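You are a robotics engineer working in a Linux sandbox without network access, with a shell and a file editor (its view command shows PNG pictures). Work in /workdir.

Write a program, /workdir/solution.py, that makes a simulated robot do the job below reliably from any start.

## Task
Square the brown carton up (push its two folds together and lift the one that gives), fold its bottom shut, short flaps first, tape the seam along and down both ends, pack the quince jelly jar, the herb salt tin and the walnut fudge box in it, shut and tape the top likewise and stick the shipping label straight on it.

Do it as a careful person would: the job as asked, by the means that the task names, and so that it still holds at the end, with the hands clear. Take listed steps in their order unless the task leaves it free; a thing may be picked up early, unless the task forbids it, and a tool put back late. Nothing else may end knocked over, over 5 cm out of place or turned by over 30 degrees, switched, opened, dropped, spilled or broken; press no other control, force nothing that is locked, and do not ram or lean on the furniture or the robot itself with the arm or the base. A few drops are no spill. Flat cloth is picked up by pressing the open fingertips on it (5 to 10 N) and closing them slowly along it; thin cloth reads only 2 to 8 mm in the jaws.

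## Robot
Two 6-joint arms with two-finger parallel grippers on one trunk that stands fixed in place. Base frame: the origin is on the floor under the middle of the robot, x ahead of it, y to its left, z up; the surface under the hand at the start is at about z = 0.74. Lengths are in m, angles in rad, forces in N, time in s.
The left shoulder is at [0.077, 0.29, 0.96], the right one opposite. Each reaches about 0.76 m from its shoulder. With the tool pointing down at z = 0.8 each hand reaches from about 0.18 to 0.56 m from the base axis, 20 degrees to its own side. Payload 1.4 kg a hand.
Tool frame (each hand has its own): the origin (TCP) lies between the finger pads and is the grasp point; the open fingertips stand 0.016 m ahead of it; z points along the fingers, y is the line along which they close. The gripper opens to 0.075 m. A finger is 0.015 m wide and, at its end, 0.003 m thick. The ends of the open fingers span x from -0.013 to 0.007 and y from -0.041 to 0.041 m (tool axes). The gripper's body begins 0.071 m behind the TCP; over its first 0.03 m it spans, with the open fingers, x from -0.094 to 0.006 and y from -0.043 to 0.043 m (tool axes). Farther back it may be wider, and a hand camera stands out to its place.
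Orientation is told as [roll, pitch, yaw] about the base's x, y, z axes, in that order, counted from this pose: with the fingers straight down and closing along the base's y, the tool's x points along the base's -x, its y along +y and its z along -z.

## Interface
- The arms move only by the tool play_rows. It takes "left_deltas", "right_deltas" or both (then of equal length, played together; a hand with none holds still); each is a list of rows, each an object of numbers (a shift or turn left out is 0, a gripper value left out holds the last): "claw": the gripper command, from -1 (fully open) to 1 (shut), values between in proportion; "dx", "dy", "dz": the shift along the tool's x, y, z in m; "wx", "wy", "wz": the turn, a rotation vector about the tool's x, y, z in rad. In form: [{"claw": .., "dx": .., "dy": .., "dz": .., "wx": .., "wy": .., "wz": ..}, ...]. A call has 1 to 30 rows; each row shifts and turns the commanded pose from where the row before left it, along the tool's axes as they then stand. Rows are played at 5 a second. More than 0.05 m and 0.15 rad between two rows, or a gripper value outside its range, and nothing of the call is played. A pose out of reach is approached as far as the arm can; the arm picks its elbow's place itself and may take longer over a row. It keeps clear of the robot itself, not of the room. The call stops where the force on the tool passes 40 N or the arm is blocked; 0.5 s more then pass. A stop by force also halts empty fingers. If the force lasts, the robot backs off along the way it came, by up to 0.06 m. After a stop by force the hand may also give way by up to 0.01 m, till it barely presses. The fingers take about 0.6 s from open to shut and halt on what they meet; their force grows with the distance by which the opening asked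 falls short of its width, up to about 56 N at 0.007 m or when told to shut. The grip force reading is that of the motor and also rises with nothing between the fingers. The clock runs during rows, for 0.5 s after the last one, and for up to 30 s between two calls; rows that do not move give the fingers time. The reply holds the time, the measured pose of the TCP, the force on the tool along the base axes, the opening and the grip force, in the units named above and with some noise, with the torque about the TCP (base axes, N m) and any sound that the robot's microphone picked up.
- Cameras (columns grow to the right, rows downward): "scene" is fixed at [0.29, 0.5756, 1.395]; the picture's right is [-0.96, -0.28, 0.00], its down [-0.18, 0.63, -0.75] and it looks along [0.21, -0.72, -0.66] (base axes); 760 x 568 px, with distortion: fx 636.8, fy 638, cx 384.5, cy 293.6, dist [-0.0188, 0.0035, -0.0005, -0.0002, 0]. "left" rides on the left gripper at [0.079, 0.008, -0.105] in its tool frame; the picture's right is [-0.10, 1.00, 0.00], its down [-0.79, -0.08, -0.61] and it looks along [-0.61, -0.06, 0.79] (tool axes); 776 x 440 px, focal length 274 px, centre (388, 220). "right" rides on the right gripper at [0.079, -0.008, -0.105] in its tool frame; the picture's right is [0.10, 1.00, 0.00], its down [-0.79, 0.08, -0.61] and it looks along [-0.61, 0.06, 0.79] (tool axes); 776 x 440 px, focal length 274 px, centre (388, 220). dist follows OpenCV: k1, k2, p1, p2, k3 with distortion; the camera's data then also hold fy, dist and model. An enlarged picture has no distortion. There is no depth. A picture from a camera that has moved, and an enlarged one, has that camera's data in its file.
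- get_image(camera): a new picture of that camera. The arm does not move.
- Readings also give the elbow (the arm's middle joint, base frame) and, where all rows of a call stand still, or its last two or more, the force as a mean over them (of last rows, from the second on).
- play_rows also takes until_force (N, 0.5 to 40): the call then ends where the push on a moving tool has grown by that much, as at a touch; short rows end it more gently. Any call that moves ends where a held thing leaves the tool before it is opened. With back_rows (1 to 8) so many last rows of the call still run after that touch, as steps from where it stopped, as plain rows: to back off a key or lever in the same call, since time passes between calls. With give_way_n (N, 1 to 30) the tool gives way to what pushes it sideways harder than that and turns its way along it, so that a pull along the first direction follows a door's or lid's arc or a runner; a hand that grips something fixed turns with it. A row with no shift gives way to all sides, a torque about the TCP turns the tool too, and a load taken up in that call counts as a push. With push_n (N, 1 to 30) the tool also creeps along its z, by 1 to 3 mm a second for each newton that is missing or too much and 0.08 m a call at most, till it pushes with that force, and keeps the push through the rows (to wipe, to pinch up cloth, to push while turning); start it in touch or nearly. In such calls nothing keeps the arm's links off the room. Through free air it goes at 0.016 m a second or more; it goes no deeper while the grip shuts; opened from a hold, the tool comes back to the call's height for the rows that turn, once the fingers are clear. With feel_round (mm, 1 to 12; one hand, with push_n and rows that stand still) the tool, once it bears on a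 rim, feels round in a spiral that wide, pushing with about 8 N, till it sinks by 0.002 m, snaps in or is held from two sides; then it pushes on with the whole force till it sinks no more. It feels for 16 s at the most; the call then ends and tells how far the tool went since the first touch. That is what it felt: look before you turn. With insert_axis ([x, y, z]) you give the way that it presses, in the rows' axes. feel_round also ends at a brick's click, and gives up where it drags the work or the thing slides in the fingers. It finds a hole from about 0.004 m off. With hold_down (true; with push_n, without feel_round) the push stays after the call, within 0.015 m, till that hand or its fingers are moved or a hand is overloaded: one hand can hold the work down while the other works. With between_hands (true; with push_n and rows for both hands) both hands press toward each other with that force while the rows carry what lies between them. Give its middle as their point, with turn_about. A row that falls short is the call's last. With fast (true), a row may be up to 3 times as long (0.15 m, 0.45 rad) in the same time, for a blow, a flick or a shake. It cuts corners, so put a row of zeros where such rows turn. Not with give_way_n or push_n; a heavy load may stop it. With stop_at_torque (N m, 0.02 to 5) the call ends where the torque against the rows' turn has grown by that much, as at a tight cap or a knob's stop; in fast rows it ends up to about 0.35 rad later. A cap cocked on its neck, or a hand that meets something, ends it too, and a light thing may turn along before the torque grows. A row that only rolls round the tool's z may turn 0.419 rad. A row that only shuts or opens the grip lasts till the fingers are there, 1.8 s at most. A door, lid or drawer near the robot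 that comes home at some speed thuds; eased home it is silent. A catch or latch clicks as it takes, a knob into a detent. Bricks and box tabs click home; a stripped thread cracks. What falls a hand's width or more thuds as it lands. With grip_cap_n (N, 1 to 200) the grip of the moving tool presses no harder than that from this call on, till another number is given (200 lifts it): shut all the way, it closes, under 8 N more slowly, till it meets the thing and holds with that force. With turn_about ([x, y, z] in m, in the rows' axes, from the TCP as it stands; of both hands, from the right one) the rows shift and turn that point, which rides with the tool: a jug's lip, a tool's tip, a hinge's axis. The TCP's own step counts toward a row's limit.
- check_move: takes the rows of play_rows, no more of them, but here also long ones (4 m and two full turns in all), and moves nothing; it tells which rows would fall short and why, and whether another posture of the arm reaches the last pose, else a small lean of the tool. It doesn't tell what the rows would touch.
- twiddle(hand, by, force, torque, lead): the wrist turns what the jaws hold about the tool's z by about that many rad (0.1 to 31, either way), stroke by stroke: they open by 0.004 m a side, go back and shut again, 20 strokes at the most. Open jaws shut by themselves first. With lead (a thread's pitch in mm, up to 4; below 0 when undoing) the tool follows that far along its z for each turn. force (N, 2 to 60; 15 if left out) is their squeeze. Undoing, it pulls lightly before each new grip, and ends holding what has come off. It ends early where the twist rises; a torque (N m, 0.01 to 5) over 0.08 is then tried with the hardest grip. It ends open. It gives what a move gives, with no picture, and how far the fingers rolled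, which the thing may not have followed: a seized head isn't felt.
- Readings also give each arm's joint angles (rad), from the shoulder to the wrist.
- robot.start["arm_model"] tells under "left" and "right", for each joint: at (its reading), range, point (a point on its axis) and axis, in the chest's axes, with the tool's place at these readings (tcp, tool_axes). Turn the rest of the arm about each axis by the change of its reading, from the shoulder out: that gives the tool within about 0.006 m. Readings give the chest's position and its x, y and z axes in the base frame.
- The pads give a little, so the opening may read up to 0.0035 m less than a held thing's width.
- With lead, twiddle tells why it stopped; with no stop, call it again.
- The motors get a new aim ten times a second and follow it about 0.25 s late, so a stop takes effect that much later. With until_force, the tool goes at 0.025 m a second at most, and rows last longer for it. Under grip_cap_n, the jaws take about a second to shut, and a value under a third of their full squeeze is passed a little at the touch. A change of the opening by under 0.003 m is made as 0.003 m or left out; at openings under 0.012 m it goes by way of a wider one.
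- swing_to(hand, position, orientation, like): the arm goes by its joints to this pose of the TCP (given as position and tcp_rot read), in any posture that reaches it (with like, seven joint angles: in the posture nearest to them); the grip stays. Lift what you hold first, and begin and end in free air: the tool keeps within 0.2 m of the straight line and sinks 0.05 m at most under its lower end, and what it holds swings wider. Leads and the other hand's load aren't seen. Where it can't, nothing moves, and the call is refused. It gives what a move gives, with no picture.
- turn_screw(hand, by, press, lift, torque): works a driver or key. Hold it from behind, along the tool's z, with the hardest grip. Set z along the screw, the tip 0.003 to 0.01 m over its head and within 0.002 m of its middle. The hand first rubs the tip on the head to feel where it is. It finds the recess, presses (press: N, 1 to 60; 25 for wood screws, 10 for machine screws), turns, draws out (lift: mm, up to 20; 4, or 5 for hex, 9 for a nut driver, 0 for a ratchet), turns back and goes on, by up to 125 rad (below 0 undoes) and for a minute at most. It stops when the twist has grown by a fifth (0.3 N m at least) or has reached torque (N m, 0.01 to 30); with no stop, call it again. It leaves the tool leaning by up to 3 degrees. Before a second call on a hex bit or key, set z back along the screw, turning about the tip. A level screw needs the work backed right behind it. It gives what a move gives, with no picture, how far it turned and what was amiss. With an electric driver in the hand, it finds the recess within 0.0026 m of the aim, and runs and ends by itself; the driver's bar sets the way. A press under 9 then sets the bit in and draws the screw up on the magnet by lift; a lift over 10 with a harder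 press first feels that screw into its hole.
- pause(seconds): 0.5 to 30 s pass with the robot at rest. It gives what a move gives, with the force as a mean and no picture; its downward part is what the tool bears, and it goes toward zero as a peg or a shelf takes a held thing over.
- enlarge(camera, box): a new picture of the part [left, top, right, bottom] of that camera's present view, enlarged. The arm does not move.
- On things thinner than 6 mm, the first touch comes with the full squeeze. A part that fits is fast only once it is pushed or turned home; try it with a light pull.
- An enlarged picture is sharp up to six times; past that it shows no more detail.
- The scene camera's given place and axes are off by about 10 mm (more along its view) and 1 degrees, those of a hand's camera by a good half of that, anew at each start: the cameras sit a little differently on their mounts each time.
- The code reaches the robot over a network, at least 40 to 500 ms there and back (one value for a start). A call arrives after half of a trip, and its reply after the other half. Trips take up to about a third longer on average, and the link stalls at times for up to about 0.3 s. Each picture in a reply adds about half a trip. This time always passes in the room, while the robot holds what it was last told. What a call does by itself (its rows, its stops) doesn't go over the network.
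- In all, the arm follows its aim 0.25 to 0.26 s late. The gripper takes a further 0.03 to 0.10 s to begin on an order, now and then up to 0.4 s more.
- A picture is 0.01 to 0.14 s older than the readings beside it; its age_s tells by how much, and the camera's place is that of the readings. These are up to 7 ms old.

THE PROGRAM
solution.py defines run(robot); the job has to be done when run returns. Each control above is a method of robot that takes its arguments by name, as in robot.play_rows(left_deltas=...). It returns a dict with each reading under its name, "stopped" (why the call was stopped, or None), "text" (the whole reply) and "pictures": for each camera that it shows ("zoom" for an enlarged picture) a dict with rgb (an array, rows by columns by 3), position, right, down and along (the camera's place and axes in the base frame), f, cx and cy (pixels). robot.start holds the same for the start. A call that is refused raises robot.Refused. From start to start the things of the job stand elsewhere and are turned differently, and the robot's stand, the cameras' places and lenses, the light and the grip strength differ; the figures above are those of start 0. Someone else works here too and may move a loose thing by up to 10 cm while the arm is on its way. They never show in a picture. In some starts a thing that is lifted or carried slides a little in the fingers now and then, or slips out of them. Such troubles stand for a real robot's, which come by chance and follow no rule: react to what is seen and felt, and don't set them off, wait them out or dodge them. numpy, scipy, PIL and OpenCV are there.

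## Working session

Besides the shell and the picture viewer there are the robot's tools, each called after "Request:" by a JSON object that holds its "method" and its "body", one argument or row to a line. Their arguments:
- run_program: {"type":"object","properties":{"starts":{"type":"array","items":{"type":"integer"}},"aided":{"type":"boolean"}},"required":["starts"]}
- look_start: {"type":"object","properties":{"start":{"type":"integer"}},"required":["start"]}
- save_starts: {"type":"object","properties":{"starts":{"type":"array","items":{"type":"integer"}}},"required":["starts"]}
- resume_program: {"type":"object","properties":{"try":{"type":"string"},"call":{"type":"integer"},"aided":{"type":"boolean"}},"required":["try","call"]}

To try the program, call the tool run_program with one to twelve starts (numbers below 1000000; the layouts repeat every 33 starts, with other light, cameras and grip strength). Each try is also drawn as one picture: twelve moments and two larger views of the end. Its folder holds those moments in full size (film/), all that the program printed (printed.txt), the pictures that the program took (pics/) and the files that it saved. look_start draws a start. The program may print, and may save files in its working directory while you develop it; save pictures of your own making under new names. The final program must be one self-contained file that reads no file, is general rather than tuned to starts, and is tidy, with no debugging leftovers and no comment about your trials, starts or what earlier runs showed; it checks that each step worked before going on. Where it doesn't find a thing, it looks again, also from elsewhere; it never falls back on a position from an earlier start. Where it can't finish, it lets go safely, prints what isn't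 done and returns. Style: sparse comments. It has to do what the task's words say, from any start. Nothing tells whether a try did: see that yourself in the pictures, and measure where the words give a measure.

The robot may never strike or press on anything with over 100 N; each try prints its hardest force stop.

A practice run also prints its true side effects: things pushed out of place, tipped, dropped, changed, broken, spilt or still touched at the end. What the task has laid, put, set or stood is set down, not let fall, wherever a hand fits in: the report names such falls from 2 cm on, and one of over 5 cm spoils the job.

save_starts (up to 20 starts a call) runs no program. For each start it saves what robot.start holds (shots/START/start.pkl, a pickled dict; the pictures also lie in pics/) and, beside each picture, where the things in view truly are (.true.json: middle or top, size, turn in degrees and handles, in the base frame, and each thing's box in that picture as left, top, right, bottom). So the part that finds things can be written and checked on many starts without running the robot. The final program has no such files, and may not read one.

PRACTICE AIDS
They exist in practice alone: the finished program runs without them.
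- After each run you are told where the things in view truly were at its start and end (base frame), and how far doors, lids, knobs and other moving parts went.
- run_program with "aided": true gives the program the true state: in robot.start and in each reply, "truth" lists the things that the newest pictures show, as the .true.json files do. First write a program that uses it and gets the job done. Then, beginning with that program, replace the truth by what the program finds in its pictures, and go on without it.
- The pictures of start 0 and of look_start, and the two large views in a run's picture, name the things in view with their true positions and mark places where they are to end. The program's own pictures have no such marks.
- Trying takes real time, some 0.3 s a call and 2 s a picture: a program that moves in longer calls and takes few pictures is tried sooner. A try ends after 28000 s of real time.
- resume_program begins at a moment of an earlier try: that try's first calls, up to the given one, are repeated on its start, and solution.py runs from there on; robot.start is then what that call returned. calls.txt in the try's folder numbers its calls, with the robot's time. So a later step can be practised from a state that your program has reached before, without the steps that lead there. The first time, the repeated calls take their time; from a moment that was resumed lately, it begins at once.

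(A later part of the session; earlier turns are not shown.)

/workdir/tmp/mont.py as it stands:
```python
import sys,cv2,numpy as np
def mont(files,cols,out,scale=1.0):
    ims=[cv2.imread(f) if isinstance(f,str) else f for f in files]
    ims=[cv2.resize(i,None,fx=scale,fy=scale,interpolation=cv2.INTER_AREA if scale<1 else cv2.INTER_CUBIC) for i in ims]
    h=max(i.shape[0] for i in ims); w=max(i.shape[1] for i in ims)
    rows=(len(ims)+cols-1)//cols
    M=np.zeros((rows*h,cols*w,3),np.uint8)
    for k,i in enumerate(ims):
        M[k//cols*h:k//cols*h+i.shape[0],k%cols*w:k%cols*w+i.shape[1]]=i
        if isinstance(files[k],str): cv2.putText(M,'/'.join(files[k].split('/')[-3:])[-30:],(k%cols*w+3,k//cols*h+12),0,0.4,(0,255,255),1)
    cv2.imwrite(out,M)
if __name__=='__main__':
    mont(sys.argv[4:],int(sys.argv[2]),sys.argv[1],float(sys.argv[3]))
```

```bash
cd /workdir; cat solution.py; cat dev/lab.py; wc -l src/*.py dev/*.py
```

```text
import sys; sys.path.insert(0,'/workdir/dev')
from lab import *
def run(robot): start(robot,go,'/workdir/runs/053_start3/mark_half.pkl')
def pinches(slants,places,depth):
    L=np.array([(a,u,s) for a in slants for u in places for s in (-1,1)]); a,u,s=L.T
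    z=np.c_[np.sin(rad(a)),-np.cos(rad(a)),0*a]; y=s[:,None]*EZ; R=np.stack([np.cross(y,z),y,z],-1)
    return L,pose(R,np.c_[u,0*u+FLAP-depth,0*u]-R@TIP)
FRONT,BACK=('front','bottom'),('back','bottom'); SHORTS=[('left','bottom'),('right','bottom')]
def lid(c): return c.frame@pose(np.c_[EX,EZ,-EY],inv(c.frame)[:3,:3]@(c.middle()-c.frame[:3,3])-EY*LID)
def gun_at(s,z,gam):
    c,n=np.cos(rad(gam)),np.sin(rad(gam)); R=np.array([[-c,-n,0],[0,0,1],[-n,c,0]]); return pose(R,np.array([s,0,z])-R@ROLLER)
E=.1205; PATH=[(-E-.02,-.045,76),(-E,-.045,76),(-E,0,76),(-.1085,.012,76),(-.05,.012,66),(0,.012,54),(.05,.012,42),(.1085,.012,30),(E,0,30),(E,-.06,30),(E,-.06,55)]
SEEN=set()
def report(g,tag,B,HG):
    g.peek(tag,frame=B,hands=HANDS)
    for t in g.newest:
        if t['name']=='red tape gun': print('    gun err',mm(B[:3,:3].T@(np.array(t['centre'])-apply(g['right'].now()@inv(HG),[0,0,.029]))),'handle',mm(B[:3,:3].T@(np.array(t['handles'][0])-apply(g['right'].now()@inv(HG),[-.094,-.017,.029]))),t['tilt'],t['foot_top_z'])
        elif t['name'] not in SEEN and ('tape' in t['name'] or 'strip' in t['name']): print('   ',t)
def go(g):
    B,HG=g.keep['B'],g.keep['HG']; HG=shift([-.065,0,.025])@pose(ry(rad(-3.5)))@shift([.065,0,-.025])@HG; g['right'].point=apply(inv(HG),ROLLER)
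    def at(*p): return B@gun_at(*p)@HG
    def zoom(): g.call('enlarge',camera='scene',box=[380,150,560,285])
    report(g,'now',B,g.keep['HG'])
    g.move(right=at(-.06,.03,70),step=.01,pushes={'right':0*EZ}); g.move(right=at(-.09,.03,70)); g.move(right=at(-.09,.012,70),step=.008,pushes={'right':-EZ*4}); g.call('pause',seconds=1)
    g.move(right=at(-.07,.012,70),step=.005); report(g,'4N',B,HG); zoom()
    g.press(right=-EZ*10); g.move(right=at(-.05,.012,70),step=.005); report(g,'10N',B,HG); zoom()
    g.move(right=at(-.05,.012,105),turn=.06); g.move(right=at(-.03,.012,105),step=.005); report(g,'105',B,HG); zoom()
    g.move(right=at(-.03,.012,60),turn=.06); g.move(right=at(-.01,.012,60),step=.005); report(g,'60',B,HG); zoom()
"""Development harness: loads src/*.py, adds truth-based looking, marks and prints."""
import os, sys, glob, pickle, time
for _f in sorted(glob.glob('/workdir/src/[a-z]_*.py')): exec(compile(open(_f).read(), _f, 'exec'))
np.set_printoptions(precision=3, suppress=True, linewidth=220)
DRY = bool(os.environ.get('DRY')); deg = np.degrees
def mm(v): return np.round(np.asarray(v)*1000).astype(int)
def true_carton(things):
    """Carton from one picture's truth."""
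    t = {x['name'].replace('brown carton ', ''): x for x in things}
    w = [v['now'] if 'back' not in k else 180-v['now'] for k, v in t.items() if k.endswith('wall')]
    if not w: return None
    c = Carton(np.eye(4), rad(w[0])); P = []; Q = []; A = []; B = []
    for k, v in t.items():
        s = k.split()
        if k == 'brown carton': P.append(EZ*CARD/2); Q.append(v['centre'])
        elif s[-1] == 'wall':
            W, L = c.wall(s[0]); P.append(apply(W, [L/2, 0, -CARD/2])); Q.append(v['centre']); A.append(-EY); B.append(v['axis'])
        elif s[-1] == 'flap':
            F = c.flap(s[0], s[1], 0); P.append(F[:3, 3]); Q.append(v['pivot']); A.append(F[:3, 0]); B.append(v['axis']); c.flaps[s[0], s[1]] = rad(v['now'])
    P, Q = np.array(P), np.array(Q); R = Rotation.align_vectors(np.r_[Q-Q.mean(0), np.array(B)*.07], np.r_[P-P.mean(0), np.array(A)*.07])[0].as_matrix()
    c.frame = pose(R, Q.mean(0)-R@P.mean(0)); return c
def true_solids(t):
    S = {}
    for k, v in t.items():
        if 'size' in v and 'centre' in v and 'carton' not in k:
            T = pose(rz(rad(v['yaw'])), v['centre']); s = np.array(v['size'])/2; n = k.split()[-1]
            if n == 'gun': S[n] = gun_solids(planar(*v['centre'][:2], rad(v['yaw'])))
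            else: S[n] = {0: cylinder(T, s[0], -s[2], s[2]) if n in ('jar', 'tin') else box(T, -s, s)}
    return S
def describe(c):
    R = c.frame[:3, :3]
    return (f"mid={mm(c.middle())} x={R[:,0].round(2)} y={R[:,1].round(2)} wall={deg(c.angle):.1f} " +
            ' '.join(f'{k[0][0]}{k[1][0]}={deg(a):.0f}' for k, a in sorted(c.flaps.items(), key=lambda a: a[0][::-1]) if abs(a) > .03))
_Base = globals().get('Job', Rig)
class Lab(_Base):
    def __init__(s, robot):
        s.n = 0; s.truth = {}; s.newest = []; s.log = []; s.shots = []
        s.take(robot.start); _Base.__init__(s, robot)
    def take(s, r):
        if r.get('truth'):
            s.newest = r['truth']
            for t in r['truth']: s.truth[t['name']] = t
    def call(s, name, **k):
        r = _Base.call(s, name, **k); s.n += 1; s.take(r)
        if 'left_position' in r:
            s.t = r['time']
            extra = [l for l in r['text'].split('\n') if l.strip() and not l.startswith(('time', 'left_', 'right_', 'chest', 'left joints', 'right joints'))]
            if extra: print('  TEXT', s.n, ' / '.join(extra)[:300])
        return r
    def play(s, paths, jaws=None, pushes=None, **o):
        if DRY:
            out = {}
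            for h, p in paths.items():
                q = ik(h, np.array(p))[0]; P = np.vstack([hand_points(np.ravel((jaws or {}).get(h, s[h].jaws))[-1]), s[h].load])
                for k, v in s.solids(None if len(paths) == 2 else h).items():
                    d = clearance(h, q, P, {k: v}).min()
                    if d < .004: out[h[0]+':'+k.replace("carton ", "").replace("'", "")] = int(d*1000)
            if len(paths) == 2 and not s.apart(paths): out['arms'] = 0
            if out: print('  CLOSE', s.n+1, out)
        return _Base.play(s, paths, jaws, pushes, **o)
    def cheat_cal(s, path='/workdir/dev/cal3.pkl'):
        x = pickle.load(open(path, 'rb'))
        for h, k in (('left', 0), ('right', 12)):
            s[h].offsets = x[k:k+6]; s[h].mount = pose(rotv(x[k+9:k+12]), x[k+6:k+9]); s[h].sync()
    def believe(s, c): s.carton = c; s.things['carton'] = c.solids()
    def peek(s, tag='', expect=None, cam='scene', hands=HANDS, frame=None):
        if expect is not None: s.believe(expect)
        if not DRY:
            s.call('get_image', camera=cam); c = true_carton(s.newest)
            if c is not None: s.believe(s.carton.but(c.frame, c.angle, c.flaps))
        F = s.carton.frame if frame is None else frame
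        print(f'[{s.n} {getattr(s,"t",0):.0f}s] {tag}', describe(s.carton), *[f"{h[0]}:{mm(apply(inv(F)@s[h].now(),s[h].point))} e={mm(F[:3,:3].T@(apply(s[h].now(),s[h].point)-apply(s[h].aim,s[h].point)))}" for h in hands])
        return s.carton
    def check(s, ok, what):
        if not DRY: need(ok, what)
    def mark(s, name, **keep):
        s.keep = {**getattr(s, 'keep', {}), **keep}
        pickle.dump({k: v for k, v in s.__dict__.items() if k not in ('robot', 'log', 'shots')}, open(f'mark_{name}.pkl', 'wb')); print('MARK', name, 'call', s.n)
def start(robot, go, mark=None):
    if mark:
        g = Lab.__new__(Lab); g.__dict__.update(pickle.load(open(mark, 'rb'))); g.robot = robot; g.log = []; g.shots = []
        if DRY: robot.T = {h: g[h].command for h in HANDS}; robot.w = {h: g[h].width for h in HANDS}
    else: g = Lab(robot)
    try: go(g)
    except Failed as e:
        print('FAILED', e)
        if DRY: raise
def at(T, p): return T@shift(p)
def off(R, z):
    """Angle of each rotation's z axis from a direction."""
    return np.arccos(np.clip(R[..., 2]@unit(z), -1, 1))
def told(tag, H, m, F=np.eye(4)): print(f'  {tag}: merit {m:.2f} z={(F@H)[:3,2].round(2)} x={(F@H)[:3,0].round(2)}'); return H
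def why(hand, H, stages, P, grace=0.):
    for F, S in stages:
        q, m = ik(hand, F@H); d = {k: clearance(hand, q[None], P, {k: v}, grace)[0] for k, v in S.items()}; k = min(d, key=d.get)
        print(f'     p={mm((F@H)[:3,3])} z={(F@H)[:3,2].round(2)} q={q.round(2)} m={m:.2f} {k} {d[k]*1000:.0f}')
  143 src/a_geom.py
  228 src/b_arm.py
  190 src/c_rig.py
   57 src/d_things.py
   10 dev/col.py
   38 dev/dry.py
   84 dev/exp.py
   10 dev/gun.py
   50 dev/kin.py
   96 dev/lab.py
  143 dev/mot.py
  104 dev/old_037.py
   42 dev/old_038.py
   68 dev/old_044.py
   28 dev/old_045.py
   40 dev/old_051.py
   41 dev/old_052.py
   33 dev/old_053.py
  142 dev/vis.py
   48 dev/world.py
 1595 total
```

```bash
cd /workdir; cat src/a_geom.py src/b_arm.py
```

```text
"""Squares up a carton, tapes its bottom, packs it, tapes its top and labels it."""
import cv2
import numpy as np
from scipy.ndimage import map_coordinates
from scipy.spatial.transform import Rotation

HANDS = ('left', 'right')
SIDE = {'left': -1.0, 'right': 1.0}
TABLE = 0.74
EX, EY, EZ = np.eye(3)
rad = np.radians


class Failed(Exception):
    """A step could not be done."""


def need(ok, what):
    if not ok:
        raise Failed(what)


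# ---------------------------------------------------------------- geometry

def spin(axis, angle):
    c, s = np.cos(angle), np.sin(angle)
    R = np.zeros(np.shape(angle) + (3, 3))
    i, j = (axis + 1) % 3, (axis + 2) % 3
    R[..., axis, axis] = 1
    R[..., i, i] = R[..., j, j] = c
    R[..., i, j], R[..., j, i] = -s, s
    return R


def rx(angle):
    return spin(0, angle)


def ry(angle):
    return spin(1, angle)


def rz(angle):
    return spin(2, angle)


def rotv(v):
    return Rotation.from_rotvec(v).as_matrix()


def logr(R):
    return Rotation.from_matrix(R).as_rotvec()


def unit(v):
    v = np.asarray(v, float)
    return v / np.maximum(np.linalg.norm(v, axis=-1, keepdims=True), 1e-12)


def wrap(angle, period=2 * np.pi):
    return (angle + period / 2) % period - period / 2


def pose(R, p=(0, 0, 0)):
    T = np.zeros(np.broadcast_shapes(np.shape(R)[:-2], np.shape(p)[:-1]) + (4, 4))
    T[..., :3, :3], T[..., :3, 3], T[..., 3, 3] = R, p, 1
    return T


def shift(p):
    return pose(np.eye(3), p)


def planar(x, y, yaw, z=TABLE):
    return pose(rz(yaw), [x, y, z])


def inv(T):
    R = np.swapaxes(T[..., :3, :3], -1, -2)
    return pose(R, -(R @ T[..., :3, 3:])[..., 0])


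def apply(T, P):
    P = np.asarray(P, float)
    if P.ndim == 1:
        return T[..., :3, :3] @ P + T[..., :3, 3]
    return P @ np.swapaxes(T[..., :3, :3], -1, -2) + T[..., None, :3, 3]


def axes(z, x):
    """Rotation with the given z axis and its x axis as near to x as can be."""
    z = unit(z)
    x = unit(x - z * np.dot(x, z))
    return np.c_[x, np.cross(z, x), z]


def between(A, B, t):
    return pose(A[:3, :3] @ rotv(logr(A[:3, :3].T @ B[:3, :3]) * t), A[:3, 3] + (B[:3, 3] - A[:3, 3]) * t)


def gap(A, B):
    return np.linalg.norm(A[:3, 3] - B[:3, 3]), np.linalg.norm(logr(A[:3, :3].T @ B[:3, :3]))


def nudge(T, v):
    return T @ pose(rotv(v[3:]), v[:3])


def heading(v):
    return np.arctan2(v[1], v[0])


def box(T, lo, hi):
    lo, hi = np.array(lo, float), np.array(hi, float)
    return inv(T @ shift((lo + hi) / 2)), np.abs(hi - lo) / 2, 0.0


def cylinder(T, radius, z0, z1):
    return inv(T @ shift(EZ * (z0 + z1) / 2)), EZ * abs(z1 - z0) / 2, radius


def rod(a, b, radius):
    d = np.subtract(b, a)
    return cylinder(pose(axes(d, [.3, .5, .7]), a), radius, -radius / 2, np.linalg.norm(d) + radius / 2)


def distance(solid, P):
    frame, half, radius = solid
    d = np.maximum(np.abs(P @ frame[:3, :3].T + frame[:3, 3]) - half, 0)
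    flat = np.maximum(np.sqrt(d[..., 0] ** 2 + d[..., 1] ** 2) - radius, 0)
    return np.sqrt(flat ** 2 + d[..., 2] ** 2)


def shell(lo, hi, step):
    grid = [np.linspace(a, b, max(2, round((b - a) / step) + 1)) for a, b in zip(lo, hi)]
    P = np.stack(np.meshgrid(*grid, indexing='ij'), -1).reshape(-1, 3)
    return P[(np.isclose(P, lo) | np.isclose(P, hi)).any(1)]


def rings(centre, radius, heights, count=12):
    a = np.linspace(0, 2 * np.pi, count, endpoint=False)
    return np.vstack([np.c_[centre[0] + radius * np.cos(a), centre[1] + radius * np.sin(a), np.full(count, z)]
                      for z in heights])
# ---------------------------------------------------------------- the arms

LOW = np.array([-2.583, -1.536, 0.035, -1.536, 0.035, -2.059])
HIGH = np.array([3.019, 2.059, 3.054, 1.536, 3.107, 2.059])
UPPER, FORE, BEND, WRIST = 0.264, 0.2523, 0.2402, 0.0737
FLANGE = np.array([0.0442, 0.0, 0.1665])
DOWN = np.diag([-1.0, 1.0, -1.0])
TIP = np.array([0.003, 0.0, 0.016])
OPEN = 0.075


def base_of(hand):
    return np.array([0.06, -0.3 * SIDE[hand], 0.96])


def chain(hand, q):
    """Tool pose, and points of the arm: shoulder, elbow, start of the forearm, two in the wrist, its motor."""
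    s = SIDE[hand]
    q = np.moveaxis(q, -1, 0)
    H = rz(s * q[0])
    shoulder = base_of(hand) + H[..., 0] * 0.02
    elbow = shoulder + (H @ ry(q[1]))[..., 2] * UPPER
    wrist = elbow + (H @ ry(q[1] + q[2] - BEND))[..., 2] * FORE
    F = H @ ry(q[1] + q[2] + q[3])
    end = wrist + F[..., 2] * WRIST
    R = F @ rx(s * (q[4] - np.pi / 2)) @ rz(s * q[5])
    forearm = elbow - (H @ ry(q[1] + q[2]))[..., 0] * FORE * np.sin(BEND)
    return pose(R, end + R @ FLANGE), (shoulder, elbow, forearm, wrist, end, end - F[..., 0] * 0.058)


def fk(hand, q):
    return chain(hand, q)[0]


def ik(hand, T):
    """Joint angles, and how far they stay from their limits."""
    s, R = SIDE[hand], T[..., :3, :3]
    d = T[..., :3, 3] - R @ FLANGE - base_of(hand)
    swing = np.arctan2(d[..., 1], d[..., 0])
    Q = rz(-swing) @ R
    yaw = np.arcsin(np.clip(-Q[..., 1, 2], -1, 1))
    pitch = wrap(np.arctan2(Q[..., 0, 2], Q[..., 2, 2]) - 2.3) + 2.3
    M = rx(-yaw) @ ry(-pitch) @ Q
    r = np.hypot(d[..., 0], d[..., 1]) - 0.02 - WRIST * np.sin(pitch)
    z = d[..., 2] - WRIST * np.cos(pitch)
    span = np.hypot(r, z)
    bend = np.arccos(np.clip((span ** 2 - UPPER ** 2 - FORE ** 2) / (2 * UPPER * FORE), -1, 1))
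    lean = np.arctan2(r, z) - np.arctan2(FORE * np.sin(bend), UPPER + FORE * np.cos(bend))
    q = np.stack([s * swing, lean, bend + BEND, pitch - lean - bend - BEND, s * yaw + np.pi / 2,
                  s * np.arctan2(M[..., 1, 0], M[..., 0, 0])], -1)
    return q, np.minimum(np.minimum(q - LOW, HIGH - q).min(-1), (UPPER + FORE - span) * 10)


def levers(hand, q, point):
    """How a point of the tool moves with each joint."""
    P = apply(fk(hand, q + np.r_[np.zeros((1, 6)), np.eye(6)] * 1e-6), point)
    return (P[1:] - P[0]) / 1e-6


# Sections of a finger: z, least x and thickness.
SECTIONS = np.array([[.016, -.002, .003], [0, -.018, .005], [-.02, -.038, .012], [-.037, -.057, .02],
                     [-.052, -.093, .025], [-.066, -.093, .025]])


def finger_points():
    points = []
    for z in (.016, .008, 0, -.008, -.016, -.025, -.034, -.043, -.052, -.064):
        x, thick = (np.interp(-z, -SECTIONS[:, 0], SECTIONS[:, k]) for k in (1, 2))
        points += [[u, y, z] for u in np.linspace(x, .007, 2 + int((.007 - x) / .016)) for y in (0, thick)]
    return np.array(points)


FINGER = finger_points()
PALM = np.vstack([shell([-.095, -.042, -.086], [.007, .042, -.062], .018),
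                  rings([-.044, 0], .029, np.arange(-.1, -.2, -.02), 10),
                  shell([.077, -.019, -.132], [.099, .019, -.11], .02),
                  [[x, 0, -.122] for x in np.arange(-.01, .08, .015)]])
FIXTURES = {'table': box(np.eye(4), [.2, -1, .6], [1.2, 1, TABLE]),
            'slab': box(np.eye(4), [-.3, -.39, .8], [.163, .39, .896]),
            **{hand + ' base': cylinder(shift(base_of(hand)), .065, -.07, .05) for hand in HANDS}}


def hand_points(width):
    finger = FINGER + EY * width / 2
    return np.vstack([finger, finger * [1, -1, 1], PALM])


def arm_solids(hand, T, width):
    joints = chain(hand, ik(hand, T)[0])[1]
    solids = [*(rod(a, b, .042) for a, b in zip(joints, joints[1:])),
              box(T, [-.095, -.042, -.086], [.007, .042, -.052]), cylinder(T @ shift([-.044, 0, 0]), .03, -.2, -.08),
              box(T, [-.015, -.019, -.132], [.099, .019, -.11])]
    for (z0, _, _), (z1, x, thick) in zip(SECTIONS[:3], SECTIONS[1:4] + [[0, 0, 0], [0, 0, 0], [-.015, 0, 0]]):
        solids += [box(T, [x, s * width / 2, z0], [.007, s * (width / 2 + thick), z1]) for s in (-1, 1)]
    return {f'{hand} arm {k}': solid for k, solid in enumerate(solids)}


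def clearance(hand, q, points, solids, grace=0.0, most=0.03):
    """Least distance of the arm and of the tool's points from the solids, for each row of q."""
    T, joints = chain(hand, q)
    spans = (np.linspace(.55, 1, 4), [1], np.linspace(.16, 1, 6), [.5, 1], [1])
    links = np.stack([a + (b - a) * t for a, b, span in zip(joints, joints[1:], spans) for t in span], 1)
    P = apply(T, points)
    middle = points.mean(0)
    radius = np.linalg.norm(points - middle, axis=1).max()
    middle = apply(T, middle)
    least = np.full(len(q), most)
    for name, solid in solids.items():
        if name != hand + ' base':
            least = np.minimum(least, distance(solid, links).min(1) - .042)
        near = np.flatnonzero(distance(solid, middle) < radius + least)
        if len(near):
            least[near] = np.minimum(least[near], (distance(solid, P[near]) + grace).min(1))
    return least


def orientations(count=6000):
    """Rotations spread evenly (a super-Fibonacci spiral)."""
    k = np.arange(count) + 0.5
    r, s = np.sqrt(k / count), np.sqrt(1 - k / count)
    a, b = 2 * np.pi * k / np.sqrt(2), 2 * np.pi * k / 1.533751168755204
    return Rotation.from_quat(np.c_[r * np.sin(a), r * np.cos(a), s * np.sin(b), s * np.cos(b)]).as_matrix()


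ORIENTATIONS = orientations()
WOBBLES = rotv(np.random.default_rng(0).normal(size=(60, 3)))


def best_of(hand, options, stages, points, grace=0.0, cost=0.0, room=0.02):
    """Rates ways to hold the tool. stages: (frame, solids); the tool stands at frame @ option in each."""
    q, margin = ik(hand, np.array([frame for frame, _ in stages])[:, None] @ options)
    reach = np.minimum(margin.min(0) / 0.3, 1)
    reach[np.abs(np.diff(q, axis=0)).max((0, 2), initial=0) > 2.5] = -1
    cost = np.broadcast_to(cost, reach.shape)
    order = np.argsort(cost - reach)
    best = (-9.0, None, -9.0)
    for part in np.array_split(order, 1 + len(order) // 24):
        merit = reach[part].copy()
        for k, (_, solids) in enumerate(stages):
            alive = np.flatnonzero((merit - cost[part] > best[0]) & (merit > 0))
            if len(alive):
                free = clearance(hand, q[k, part[alive]], points, solids, grace, room)
                merit[alive] = np.minimum(merit[alive], free / room)
        k = np.argmax(merit - cost[part])
        if merit[k] - cost[part[k]] > best[0]:
            best = (merit[k] - cost[part[k]], part[k], merit[k])
    return best[1], best[2]


def choose(hand, stages, cost, point=TIP, width=0.0, options=ORIENTATIONS):
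    """Best way to touch the origins of the stages' frames with a point of the tool, and its merit (1 at best)."""
    points = hand_points(width)
    grace = np.maximum(0, 0.02 - 0.4 * np.linalg.norm(points - point, axis=1))
    for spread in (0.1, 0.04, None):
        costs = cost(options)
        options, costs = options[costs < 1], costs[costs < 1]
        holds = pose(options, -options @ point)
        k, merit = best_of(hand, holds, stages, points, grace, costs)
        if spread:
            options = options[k] @ rotv(np.r_[np.zeros((1, 3)), logr(WOBBLES) * spread])
    return holds[k], merit


def variants(R, *turns, weight=0.3):
    """R turned about each of the given axes by up to so many degrees either way, and a cost for each."""
    options = np.reshape(R, (-1, 3, 3))
    cost = np.zeros(len(options))
    for axis, most in turns:
        angles = rad(np.linspace(-most, most, 1 + 2 * min(7, round(most / 6))))
        options = (rotv(angles[:, None] * unit(axis))[:, None] @ options).reshape(-1, 3, 3)
        cost = np.hypot(weight * angles[:, None] * (45 / most) ** 0.5, cost).ravel()
    return options, cost


def route(hand, start, goal, points, solids, room=0.022):
    """Joint angles that lead from start to goal clear of the solids, or None."""
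    ends = np.array([start, goal])
    tight = np.minimum(room, clearance(hand, ends, points, solids) - 0.002)

    def free(a, b):
        q = a + (b - a) * np.linspace(0, 1, 2 + int(np.abs((b - a) * [2, 2, 2, 1, 1, .5]).max() / .05))[1:, None]
        away = np.abs(q[:, None] - ends).max(-1)
        wanted = np.minimum(room, (tight + 0.04 * np.maximum(away - 0.1, 0)).min(1))
        return (clearance(hand, q, points, solids) >= wanted).all() and fk(hand, q)[:, 0, 3].min() > 0.17

    if free(start, goal):
        return [start, goal]
    random = np.random.default_rng(1)
    trees = [[start], [goal]]
    parents = [[None], [None]]

    def grow(side, target, steps):
        k = int(np.argmin(np.linalg.norm(np.array(trees[side]) - target, axis=1)))
        for _ in range(steps):
            d = target - trees[side][k]
            step = trees[side][k] + d * min(1, 0.3 / max(np.linalg.norm(d), 1e-9))
            if not free(trees[side][k], step):
                break
            trees[side].append(step)
            parents[side].append(k)
            k = len(trees[side]) - 1
            if np.allclose(step, target):
                return k, True
        return k, False

    for turn in range(1500):
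        side = turn % 2
        middle = start + (goal - start) * random.random() + [0, -.2, -.1, 0, 0, 0]
        target = np.clip(middle + random.normal(size=6) * min(.7, .25 + turn / 300), LOW + .12, HIGH - .12)
        target[2] = max(target[2], BEND + 0.35)
        k = grow(side, target, 2)[0]
        j, met = grow(1 - side, trees[side][k], 20)
        if met:
            halves = []
            for tree, parent, i in zip(trees, parents, (j, k) if side else (k, j)):
                halves.append([])
                while i is not None:
                    halves[-1].append(tree[i])
                    i = parent[i]
            path = halves[0][::-1] + halves[1][1:]
            for _ in range(2):
                short, i = [start], 0
                while i < len(path) - 1:
                    i = next((j for j in range(len(path) - 1, i + 1, -1) if free(path[i], path[j])), i + 1)
                    short.append(path[i])
                path = [a + (b - a) * t for a, b in zip(short, short[1:]) for t in (0, .3, .7)] + [goal]
            return short
    return None
```

```bash
cd /workdir; cat src/c_rig.py src/d_things.py; cat runs/054_start3/printed.txt; python tmp/mont.py tmp/a.png 2 0.9 runs/054_start3/pics/1{88,92,96}_zoom.png runs/054_start3/pics/200_zoom.png
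```

```text
# ---------------------------------------------------------------- moving

STIFFNESS = np.array([80, 80, 80, 10, 10, 10.0])
FRICTION = np.array([.005, .019, .016, .012, .011, .009])


def timed(poses, step, turn):
    """Poses along a path, one a row, with a gentle start and end."""
    ends = np.r_[0, np.cumsum([max(d / step, a / turn, 1e-6) for d, a in map(gap, poses, poses[1:])])]
    for n in range(1, 999):
        k = np.arange(n)
        speed = np.minimum(1, np.minimum((k + 1) / 2, (n - k) ** 1.5 / 8))
        if speed.sum() >= ends[-1] or (n >= 3 and ends[-1] < 0.3):
            break
    places = np.interp(np.cumsum(speed) / speed.sum() * ends[-1], ends, np.arange(len(ends)))
    pieces = np.minimum(places.astype(int), len(poses) - 2)
    return [between(poses[i], poses[i + 1], t - i) for i, t in zip(pieces, places)]


class Arm:
    """One arm: turns wanted true poses and pushes into rows, allowing for offsets, friction and give."""
    weight, centre = 0.0, TIP

    def __init__(self, hand, reading):
        self.hand = hand
        self.offsets = np.zeros(6)
        self.mount = np.eye(4)
        self.point = TIP
        self.carry()
        self.note(reading)
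        self.jaws = self.width
        self.sync()

    def note(self, reading):
        roll, pitch, yaw = reading[self.hand + '_tcp_rot']
        self.read = pose(rz(yaw) @ ry(pitch) @ rx(roll) @ DOWN, reading[self.hand + '_position'])
        self.width = reading[self.hand + '_width']
        self.felt = np.array(reading[self.hand + '_force'], float)

    def sync(self):
        self.command, self.aim = self.read, self.now()
        self.lag, self.trim, self.push = np.zeros(6), np.zeros(6), np.zeros(3)

    def carry(self, points=(), weight=0.0, centre=TIP):
        self.load, self.weight, self.centre = np.reshape(points, (-1, 3)), weight, centre

    def joints(self):
        return ik(self.hand, self.read)[0] + self.offsets

    def now(self):
        return fk(self.hand, self.joints())

    def points(self):
        return np.vstack([hand_points(self.jaws), self.load])

    def row(self, T):
        q = ik(self.hand, T)[0]
        step = q - ik(self.hand, self.aim)[0]
        self.aim = T
        self.lag = np.clip(self.lag + step / 0.002, -1, 1)
        self.trim = self.trim * np.exp(-np.abs(step) / 0.05)
        torque = levers(self.hand, q, self.point) @ self.push + levers(self.hand, q, self.centre)[:, 2] * self.weight
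        give = torque / STIFFNESS
        D = inv(self.command) @ fk(self.hand, q - self.offsets + self.lag * FRICTION + self.trim + give)
        v = np.r_[D[:3, 3], logr(D[:3, :3])]
        v /= max(1, np.linalg.norm(v[:3]) / 0.0499, np.linalg.norm(v[3:]) / 0.1499)
        self.command = nudge(self.command, v)
        return dict(zip(('dx', 'dy', 'dz', 'wx', 'wy', 'wz'), map(float, v)))


class Rig:
    """Both arms, and the solids that they have to keep clear of."""

    def __init__(self, robot):
        self.robot = robot
        self.arms = {hand: Arm(hand, robot.start) for hand in HANDS}
        self.things = {}

    def __getitem__(self, hand):
        return self.arms[hand]

    def call(self, name, **arguments):
        reply = getattr(self.robot, name)(**arguments)
        if 'left_position' in reply:
            for arm in self.arms.values():
                arm.note(reply)
        return reply

    def solids(self, hand=None, without=(), **more):
        """All known solids; with a hand, those of the other arm too."""
        solids = dict(FIXTURES)
        for thing, parts in {**self.things, **more}.items():
            if thing not in without:
                solids.update({f'{thing} {name}': part for name, part in parts.items()})
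        if hand:
            other = self[other_of(hand)]
            solids.update(arm_solids(other.hand, other.aim, other.jaws))
            if len(other.load):
                solids['load'] = box(other.aim, other.load.min(0), other.load.max(0))
        return solids

    def play(self, paths, jaws=None, pushes=None, late=False, **options):
        """Follows a pose a row with each hand, while its push goes over to the one given."""
        count = max(map(len, paths.values()))
        before = {hand: self[hand].push for hand in paths}
        for hand, path in paths.items():
            need(ik(hand, np.array(path))[1].min() > -0.02, f'the {hand} hand cannot reach')
        jaws = {hand: np.atleast_1d(widths) for hand, widths in (jaws or {}).items()}
        for hand, widths in jaws.items():
            self[hand].jaws = widths[-1]
        for first in range(0, count, 30):
            rows = {hand + '_deltas': [] for hand in paths}
            for i in range(first, min(count, first + 30)):
                for hand, path in paths.items():
                    arm = self[hand]
                    if hand in (pushes or {}):
                        arm.push = before[hand] + (pushes[hand] - before[hand]) * (i + 1) / count
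                    row = arm.row(path[min(i, len(path) - 1)])
                    if hand in jaws and (not late or i >= len(path) - 4):
                        row['claw'] = float(np.clip(1 - 2 * jaws[hand][min(i, len(jaws[hand]) - 1)] / OPEN, -1, 1))
                    rows[hand + '_deltas'].append(row)
            reply = self.call('play_rows', **rows, **options)
            cut = reply['stopped'] or next((key for key in reply if 'out of reach' in key), None)
            if cut:
                for hand in paths:
                    self[hand].sync()
                return cut
        return None

    def move(self, step=0.035, turn=0.11, jaws=None, pushes=None, **goals):
        """Straight moves through the given pose or poses of each hand."""
        paths = {hand: timed([self[hand].aim, *np.reshape(goal, (-1, 4, 4))], step, turn)
                 for hand, goal in goals.items()}
        return self.play(paths, jaws, pushes)

    def press(self, rows=4, **pushes):
        return self.play({hand: [self[hand].aim] * rows for hand in pushes}, pushes=pushes)

    def grip(self, hand, width, **options):
        return self.play({hand: [self[hand].aim]}, {hand: width}, **options)

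    def path_to(self, hand, goal, jaws, solids):
        arm = self[hand]
        q, margin = ik(hand, goal)
        need(margin > 0, f'the {hand} hand cannot reach')
        points = np.vstack([arm.points(), hand_points(jaws)[:2 * len(FINGER)]])
        corners = route(hand, ik(hand, arm.aim)[0], q, points, solids)
        need(corners, f'no free way for the {hand} hand')
        steps = [a + (b - a) * t for a, b in zip(corners, corners[1:]) for t in np.arange(12) / 12]
        return timed(list(fk(hand, np.array(steps + [q]))), 0.042, 0.13)

    def travel(self, jaws=None, without=(), **goals):
        """Takes the hands to their goals round all that is known, together where that is safe."""
        jaws = jaws or {}
        if len(goals) == 2:
            paths = {hand: self.path_to(hand, goal, jaws.get(hand, self[hand].jaws), self.solids(None, without))
                     for hand, goal in goals.items()}
            if self.apart(paths):
                return self.play(paths, jaws, {hand: np.zeros(3) for hand in goals}, late=True)
        for hand, goal in goals.items():
            path = self.path_to(hand, goal, jaws.get(hand, self[hand].jaws), self.solids(hand, without))
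            cut = self.play({hand: path}, {hand: jaws[hand]} if hand in jaws else None, {hand: np.zeros(3)},
                            late=True)
            if cut:
                return cut
        return None

    def apart(self, paths):
        for i in range(max(map(len, paths.values()))):
            left, right = (paths[hand][min(i, len(paths[hand]) - 1)] for hand in HANDS)
            solids = arm_solids('left', left, OPEN)
            if clearance('right', ik('right', right)[0][None], self['right'].points(), solids)[0] < 0.025:
                return False
        return True

    def settle(self, *hands, tries=2, within=0.002):
        """Takes out what friction has left of the way to the aim."""
        for _ in range(tries):
            off = [h for h in hands if (np.array(gap(self[h].now(), self[h].aim)) > [within, 0.015]).any()]
            for arm in map(self.arms.get, off):
                miss = ik(arm.hand, arm.aim)[0] - arm.joints()
                large = np.abs(miss) > 0.002
                arm.trim = np.where(large, np.where(np.sign(miss) * arm.lag > 0.9, arm.trim + miss, 0), arm.trim)
                arm.lag = np.where(large, np.sign(miss), arm.lag)
            if off:
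                self.play({hand: [self[hand].aim] * 2 for hand in off})


def other_of(hand):
    return 'left' if hand == 'right' else 'right'
# ---------------------------------------------------------------- the things

LONG, SHORT, CARD, FLAP = 0.21, 0.145, 0.0035, 0.0735
CREASE = {'front': 0.053, 'right': 0.049, 'back': 0.053, 'left': 0.049}
ENDS = {'bottom': -1, 'top': 1}
LID = 0.053 + CARD / 2


class Carton:
    """Frame: middle of the front wall's outside; x to the right wall, y to the top, z to the back wall."""

    def __init__(self, frame, angle, flaps=None):
        self.frame, self.angle, self.flaps = frame, angle, dict(flaps or {})

    def but(self, frame=None, angle=None, flaps=None):
        return Carton(self.frame if frame is None else frame, self.angle if angle is None else angle,
                      {**self.flaps, **(flaps or {})})

    def wall(self, name):
        """Frame on the inside of a wall, at the fold where it begins (x along it, z inward), and its length."""
        turn, x, up, length = {'front': (0, -1, 0, LONG), 'right': (self.angle, 1, 0, SHORT),
                               'back': (np.pi, 1, 1, LONG), 'left': (np.pi + self.angle, -1, 1, SHORT)}[name]
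        fold = np.array([x * LONG / 2, 0, CARD]) + up * SHORT * ry(-self.angle)[:, 0]
        return self.frame @ pose(ry(-turn), fold), length

    def flap(self, name, end, angle=None):
        """Frame in the middle of a flap's crease: y toward its free edge, z to its inner side."""
        W, length = self.wall(name)
        angle = self.flaps.get((name, end), 0) if angle is None else angle
        return W @ pose(rz(np.pi * (end == 'bottom')) @ rx(angle), [length / 2, ENDS[end] * CREASE[name], -CARD / 2])

    def panels(self):
        """Name, frame and two opposite corners of each piece of card."""
        for name, half in CREASE.items():
            W, length = self.wall(name)
            yield name, W, [0, -half, -CARD], [length, half, 0]
            for end in ENDS:
                yield (name, end), self.flap(name, end), [CARD - length / 2, 0, -CARD / 2], \
                    [length / 2 - CARD, FLAP, CARD / 2]

    def solids(self, without=()):
        return {name: box(T, lo, hi) for name, T, lo, hi in self.panels() if name not in without}

    def middle(self):
        return apply(self.frame, EZ * CARD + SHORT / 2 * ry(-self.angle)[:, 0])


ROLLER = np.array([.1415, -.0505, .029])
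GUN = np.vstack([rings([.037, .0075], .0545, (0, .029, .058), 16), rings(ROLLER, .012, (0, .029, .056), 8),
                 shell([-.1535, -.028, .014], [-.03, -.006, .044], .025)])


def gun_solids(G):
    return {'roll': cylinder(G @ shift([.037, .0075, 0]), .0545, 0, .058),
            'roller': cylinder(G @ shift(ROLLER * [1, 1, 0]), .012, 0, .056),
            'blade': box(G, [.09, -.045, 0], [.135, -.022, .056]),
            'handle': box(G, [-.1535, -.028, .014], [-.03, -.006, .044])}
[143 240s] now mid=[ 439 -180  866] x=[-0.62  0.78  0.  ] y=[ 0.  0. -1.] wall=87.8 bb=90 fb=90 lb=90 rb=90 ft=2 l:[37  1 -5] e=[-2  2 -5] r:[-53 -12  14] e=[-3  1  1]
    gun err [ 5 -2 -1] handle [ 5 10 -3] 97 [0.915, 1.251]
  TEXT 146 heard: rip
[149 250s] 4N mid=[ 439 -180  866] x=[-0.62  0.78  0.  ] y=[ 0.  0. -1.] wall=87.8 bb=90 fb=90 lb=90 rb=90 ft=2 l:[37  1 -5] e=[-2  2 -5] r:[-77   3  13] e=[-7  3  1]
    gun err [4 2 0] handle [ 5  9 -1] 94 [0.917, 1.251]
  TEXT 152 heard: rip
[153 254s] 10N mid=[ 439 -180  866] x=[-0.62  0.78  0.  ] y=[ 0.  0. -1.] wall=87.8 bb=90 fb=90 lb=90 rb=90 ft=2 l:[37  1 -5] e=[-2  2 -5] r:[-63   7  11] e=[-13   7  -1]
    gun err [3 2 2] handle [4 9 1] 93 [0.917, 1.251]
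[157 260s] 105 mid=[ 439 -180  866] x=[-0.62  0.78  0.  ] y=[ 0.  0. -1.] wall=87.8 bb=90 fb=90 lb=90 rb=90 ft=2 l:[37  1 -5] e=[-3  2 -5] r:[-63  -5   8] e=[-33  -5  -4]
    gun err [5 7 3] handle [4 9 2] 92 [0.9, 1.227]
  TEXT 159 the left forearm leant on something, up to 6 N / heard: rip, rip
  TEXT 160 right hand out of reach, approached as far as the arm can: row 3 (row 3: the arm would meet the other arm; short by 0.003 m and 0.0 rad) / the left forearm leant on something, up to 8 N
[161 266s] 60 mid=[ 439 -180  866] x=[-0.62  0.78  0.  ] y=[ 0.  0. -1.] wall=87.8 bb=90 fb=90 lb=90 rb=90 ft=2 l:[37  1 -5] e=[-3  2 -5] r:[-31   7  10] e=[0 0 0]
    gun err [4 8 1] handle [5 7 0] 91 [0.917, 1.246]
```

View /workdir/tmp/a.png

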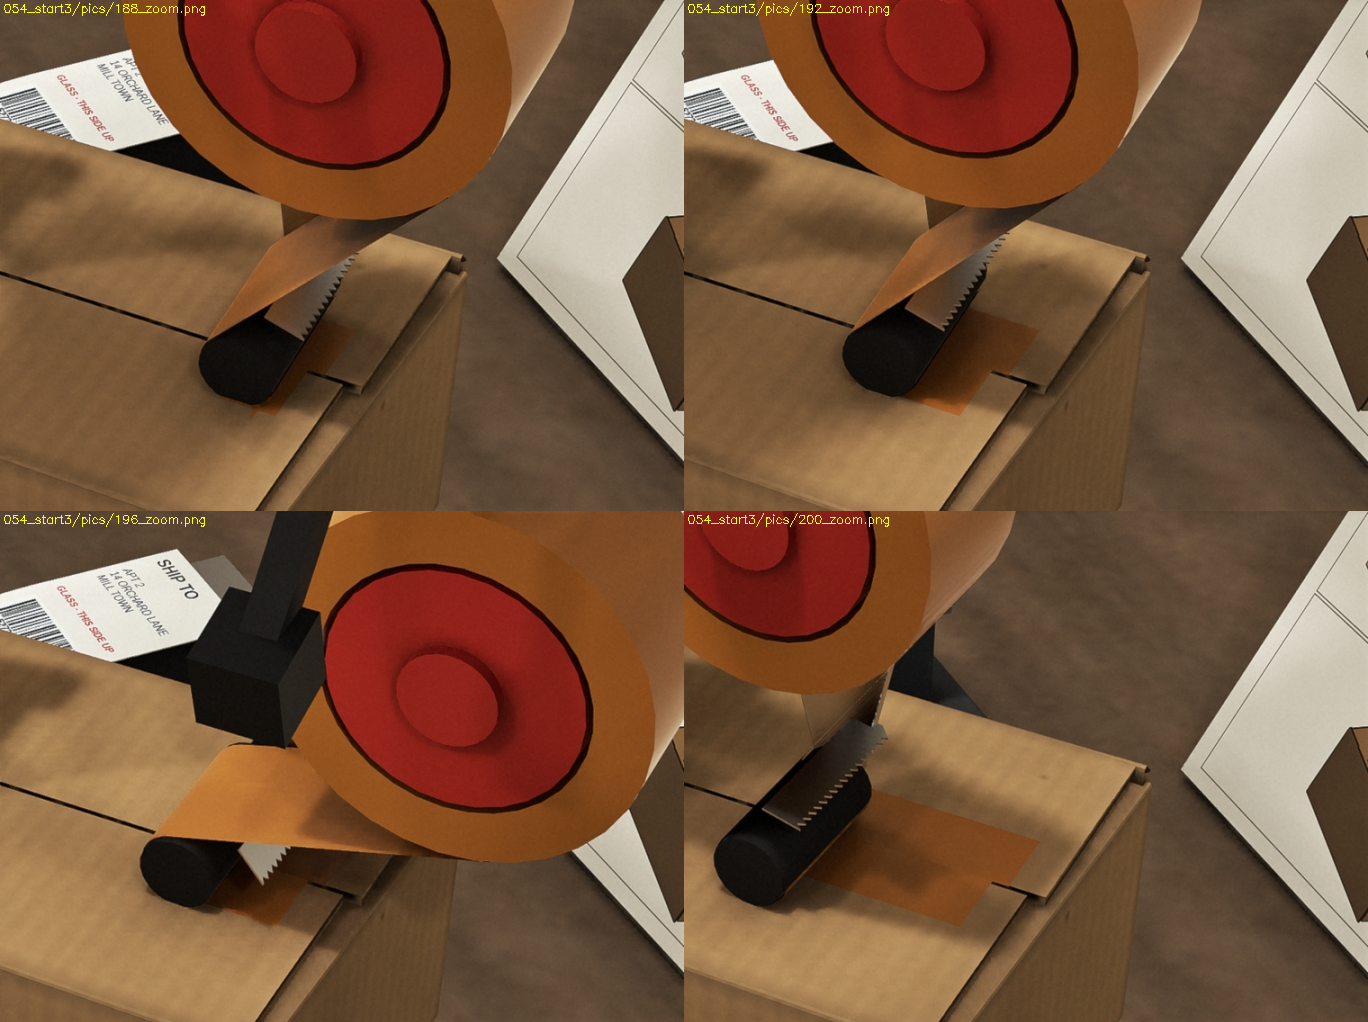

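```bash
cd /workdir
cp solution.py dev/old_054.py; cat dev/old_053.py | tail -22; cat runs/053_start3/printed.txt; cat dev/old_052.py | tail -32; cat tmp/dry.sh
```

```text
E=.1205; PATH=[(-E-.02,-.045,76),(-E,-.045,76),(-E,0,76),(-.1085,.012,76),(-.05,.012,66),(0,.012,54),(.05,.012,42),(.1085,.012,30),(E,0,30),(E,-.06,30),(E,-.06,55)]
SEEN=set()
def report(g,tag,B,HG):
    g.peek(tag,frame=B,hands=HANDS)
    for t in g.newest:
        if t['name']=='red tape gun': print('    gun err',mm(B[:3,:3].T@(np.array(t['centre'])-apply(g['right'].now()@inv(HG),[0,0,.029]))),'felt',g['right'].felt)
        elif t['name'] not in SEEN and ('tape' in t['name'] or 'strip' in t['name']): print('   ',t)
def go(g):
    c=g.carton; B=lid(c); HG=g.keep['HG']; G1=planar(.348,-.669,rad(27)); R=g['right']
    g.move(right=G1@HG,step=.02); g.settle('right'); g.grip('right',0); print(R.width); del g.things['gun']
    HG=inv(G1)@R.now(); R.carry(apply(inv(HG),GUN),4.5,apply(inv(HG),[.02,0,.029])); R.point=apply(inv(HG),ROLLER)
    g.move(right=shift(EZ*.1)@G1@HG,step=.02)
    def at(*p): return B@gun_at(*p)@HG
    g.travel(right=at(-E-.03,-.045,76)); g.settle('right'); report(g,'before',B,HG); g.mark('ready',HG=HG,B=B); go2(g)
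def go2(g):
    B,HG=g.keep['B'],g.keep['HG']; X=B[:3,0]; f=3
    def at(*p): return B@gun_at(*p)@HG
    g.move(right=at(-E,-.045,76),step=.008,pushes={'right':X*f}); report(g,'touch',B,HG)
    g.move(right=at(-E,0,76),step=.008); report(g,'up',B,HG)
    g.move(right=[at(-.1085-.012*np.cos(a),.012*np.sin(a),76) for a in (.5,1,1.57)]+[at(-.095,.012,74)],step=.005,pushes={'right':-EZ*f}); report(g,'corner',B,HG)
    g.move(right=at(-.05,.012,66),step=.01); report(g,'top',B,HG); g.call('enlarge',camera='scene',box=[380,130,580,280]); g.mark('half')
    L=g['left']; g.press(left=0*EZ); g.move(left=shift(EZ*.02)@L.aim@shift(-EZ*.03)); report(g,'left off',B,HG)
0.0218
[133 228s] before mid=[ 439 -180  866] x=[-0.62  0.78  0.  ] y=[-0.  0. -1.] wall=87.8 bb=90 fb=90 lb=90 rb=90 ft=2 l:[38  1 -4] e=[-2  2 -4] r:[-150    1  -46] e=[ 1  1 -1]
    gun err [ 4  0 -1] felt [ 6.  -2.1 -1.7]
MARK ready call 133
[135 231s] touch mid=[ 439 -180  866] x=[-0.62  0.78  0.  ] y=[ 0.  0. -1.] wall=87.8 bb=90 fb=90 lb=90 rb=90 ft=2 l:[38  1 -5] e=[-2  2 -5] r:[-123    1  -47] e=[-3  1 -2]
    gun err [ 1 -1 -1] felt [ 6.  -5.5 -2. ]
[137 234s] up mid=[ 439 -180  866] x=[-0.62  0.78  0.  ] y=[ 0.  0. -1.] wall=87.8 bb=90 fb=90 lb=90 rb=90 ft=2 l:[37  1 -5] e=[-2  2 -5] r:[-121    0   -2] e=[-1  0 -2]
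    gun err [ 3 -1  0] felt [-3.4 -2.4 -6.6]
[139 237s] corner mid=[ 439 -180  866] x=[-0.62  0.78  0.  ] y=[ 0.  0. -1.] wall=87.8 bb=90 fb=90 lb=90 rb=90 ft=2 l:[37  1 -5] e=[-2  2 -5] r:[-88  -1  13] e=[ 7 -1  1]
    gun err [ 5 -2 -1] felt [ 4.5 -0.7  1.2]
[141 240s] top mid=[ 439 -180  866] x=[-0.62  0.78  0.  ] y=[ 0.  0. -1.] wall=87.8 bb=90 fb=90 lb=90 rb=90 ft=2 l:[37  1 -5] e=[-2  2 -5] r:[-53   1  13] e=[-3  1  1]
    gun err [ 5 -2 -1] felt [4.6 0.1 1.4]
MARK half call 142
[145 244s] left off mid=[ 439 -180  866] x=[-0.62  0.78  0.  ] y=[ 0.  0. -1.] wall=87.8 bb=55 fb=87 lb=90 rb=89 ft=2 l:[56  0 41] e=[-6  1  2] r:[-55  -4  17] e=[-5 -4  5]
    gun err [ 5 -2 -1] felt [4.  0.9 1.8]
def gun_at(s,z,gam):
    c,n=np.cos(rad(gam)),np.sin(rad(gam)); R=np.array([[-c,-n,0],[0,0,1],[-n,c,0]]); return pose(R,np.array([s,0,z])-R@ROLLER)
E=.1205; PATH=[(-E-.02,-.045,76),(-E,-.045,76),(-E,0,76),(-.1085,.012,76),(-.05,.012,66),(0,.012,54),(.05,.012,42),(.1085,.012,30),(E,0,30),(E,-.06,30),(E,-.06,55)]
def go(g):
    c=g.carton; B=lid(c); HP=g.keep['HP']
    def state(f,b): return c.but(flaps={FRONT:rad(f),BACK:rad(b)})
    L=np.array([(t,x) for t in range(0,46,5) for x in (-.06,-.075,-.09)]); O=np.array([pose(R,np.array([x,-.017,.008])-R@TIP) for t,x in L for R in [axes([np.sin(rad(t)),0,-np.cos(rad(t))],EX)]]); G1=g.keep['G1']
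    st=[(u@B@gun_at(*p),g.solids(without=['gun'],carton=state(90,90).but(u@c.frame).solids())) for p in PATH for u in (np.eye(4),shift(-EZ*.072))]+[(G1,g.solids(without=['gun']))]
    i,m=best_of('right',O,st,hand_points(.022)[10:],.012,np.abs(L[:,1]+.06)*3,.012); print('gun',L[i],m); HG=O[i]
    if DRY: why('right',HG,st[:-1:2]+st[-1:],hand_points(.022))
    g.travel(right=shift(EZ*.07)@G1@HG,jaws={'right':.055})
    g.play({'left':[g['left'].aim]*3},{'left':.02},{'left':0*EZ}); g.move(left=[c.flap(*FRONT,rad(62))@HP,c.flap(*FRONT,rad(55))@HP@shift(-EZ*.05)],step=.02); c=g.peek('let go',state(45,0))
    L,O=pinches(range(-96,-55,8),(.08,.07),.018); P=hand_points(.01)
    st=[(c.flap(*BACK,rad(b)),g.solids('left',carton=state(50,b).solids([BACK,*SHORTS]))) for b in (0,40,70)]
    i,m=best_of('left',O,st,P,0,np.abs(L[:,0]+80)*.002,.012); print('pinch',L[i],m); why('left',O[i],st,P); HP=O[i]; A=c.flap(*BACK)@HP
    g.travel(left=A@shift(-EZ*.045),jaws={'left':.04}); g.move(left=A,step=.015); g.settle('left'); g.play({'left':[A]*4},{'left':[.02,.01,0,0]}); g.press(left=-EZ*2.5)
    for a0,a1 in ((0,25),(25,50),(50,78)):
        g.move(left=[c.flap(*BACK,rad(t))@HP for t in np.linspace(a0,a1,4)],step=.012); c2=g.peek(f'roll {a1}',state(45,a1),hands=['left']); g.check(c2.flaps[BACK]>rad(a1-20),'roll')
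    g.call('pause',seconds=4)
    g.play({'left':[g['left'].aim]*3},{'left':.02},{'left':0*EZ}); g.move(left=[c.flap(*BACK,rad(62))@HP,c.flap(*BACK,rad(55))@HP@shift(-EZ*.05)],step=.02); c=g.peek('let go',state(45,45)); g.mark('rolled',HG=HG); go2(g)
def go2(g):
    c=g.carton; B=lid(c); HG=g.keep['HG']; shut=c.but(flaps={FRONT:rad(90),BACK:rad(90)})
    L=np.array([(t,s) for t in range(30,76,5) for s in (.04,.06,.08)]); O=np.array([pose(R,np.array([s,0,0])-R@[.005,0,.016]) for t,s in L for R in [axes([-np.sin(rad(t)),0,-np.cos(rad(t))],EX)]])
    P=hand_points(.03); st=[(B@shift(EZ*.07),g.solids())]+[(B,{**g.solids(carton=shut.solids([FRONT,BACK,*SHORTS])),**gun_solids(B@gun_at(*p)),**arm_solids('right',B@gun_at(*p)@HG,.022)}) for p in PATH[:5]]
    i,m=best_of('left',O,st,P,0,L[:,0]*.004+L[:,1]*2,.02); print('hold',L[i],m); why('left',O[i],st,P); H=O[i]; g['left'].point=np.array([.005,0,.016])
    r=.058; aa=rad(np.r_[np.linspace(40,90,14),90,90]); ws=np.minimum(OPEN,2*(.0742-r*np.sin(aa)+.00175*np.cos(aa))); path=[B@shift(EZ*(r*np.cos(a)))@H for a in aa]
    g.travel(left=B@shift(EZ*.08)@H,jaws={'left':OPEN}); g.move(left=B@shift(EZ*.05)@H); g.settle('left'); g.peek('over',frame=B,hands=['left'])
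    g.play({'left':path[:4]},{'left':ws[:4]},{'left':-EZ*5}); g.peek('down',frame=B,hands=['left'])
    g.play({'left':path[4:9]},{'left':ws[4:9]},{'left':-EZ*8}); g.peek('down',frame=B,hands=['left'])
    g.play({'left':path[9:]},{'left':ws[9:]},{'left':-EZ*10}); c=g.peek('down',shut,frame=B,hands=['left'])
    if min(c.flaps[FRONT],c.flaps[BACK])<rad(87): g.press(left=-EZ*13); g.peek('more',frame=B,hands=['left'])
    g.mark('held')
#!/bin/bash
cd /workdir; timeout 550 python3 dev/dry.py ${1:-3} 2>&1 | cut -c1-${3:-250} | tail -${2:-60}
```

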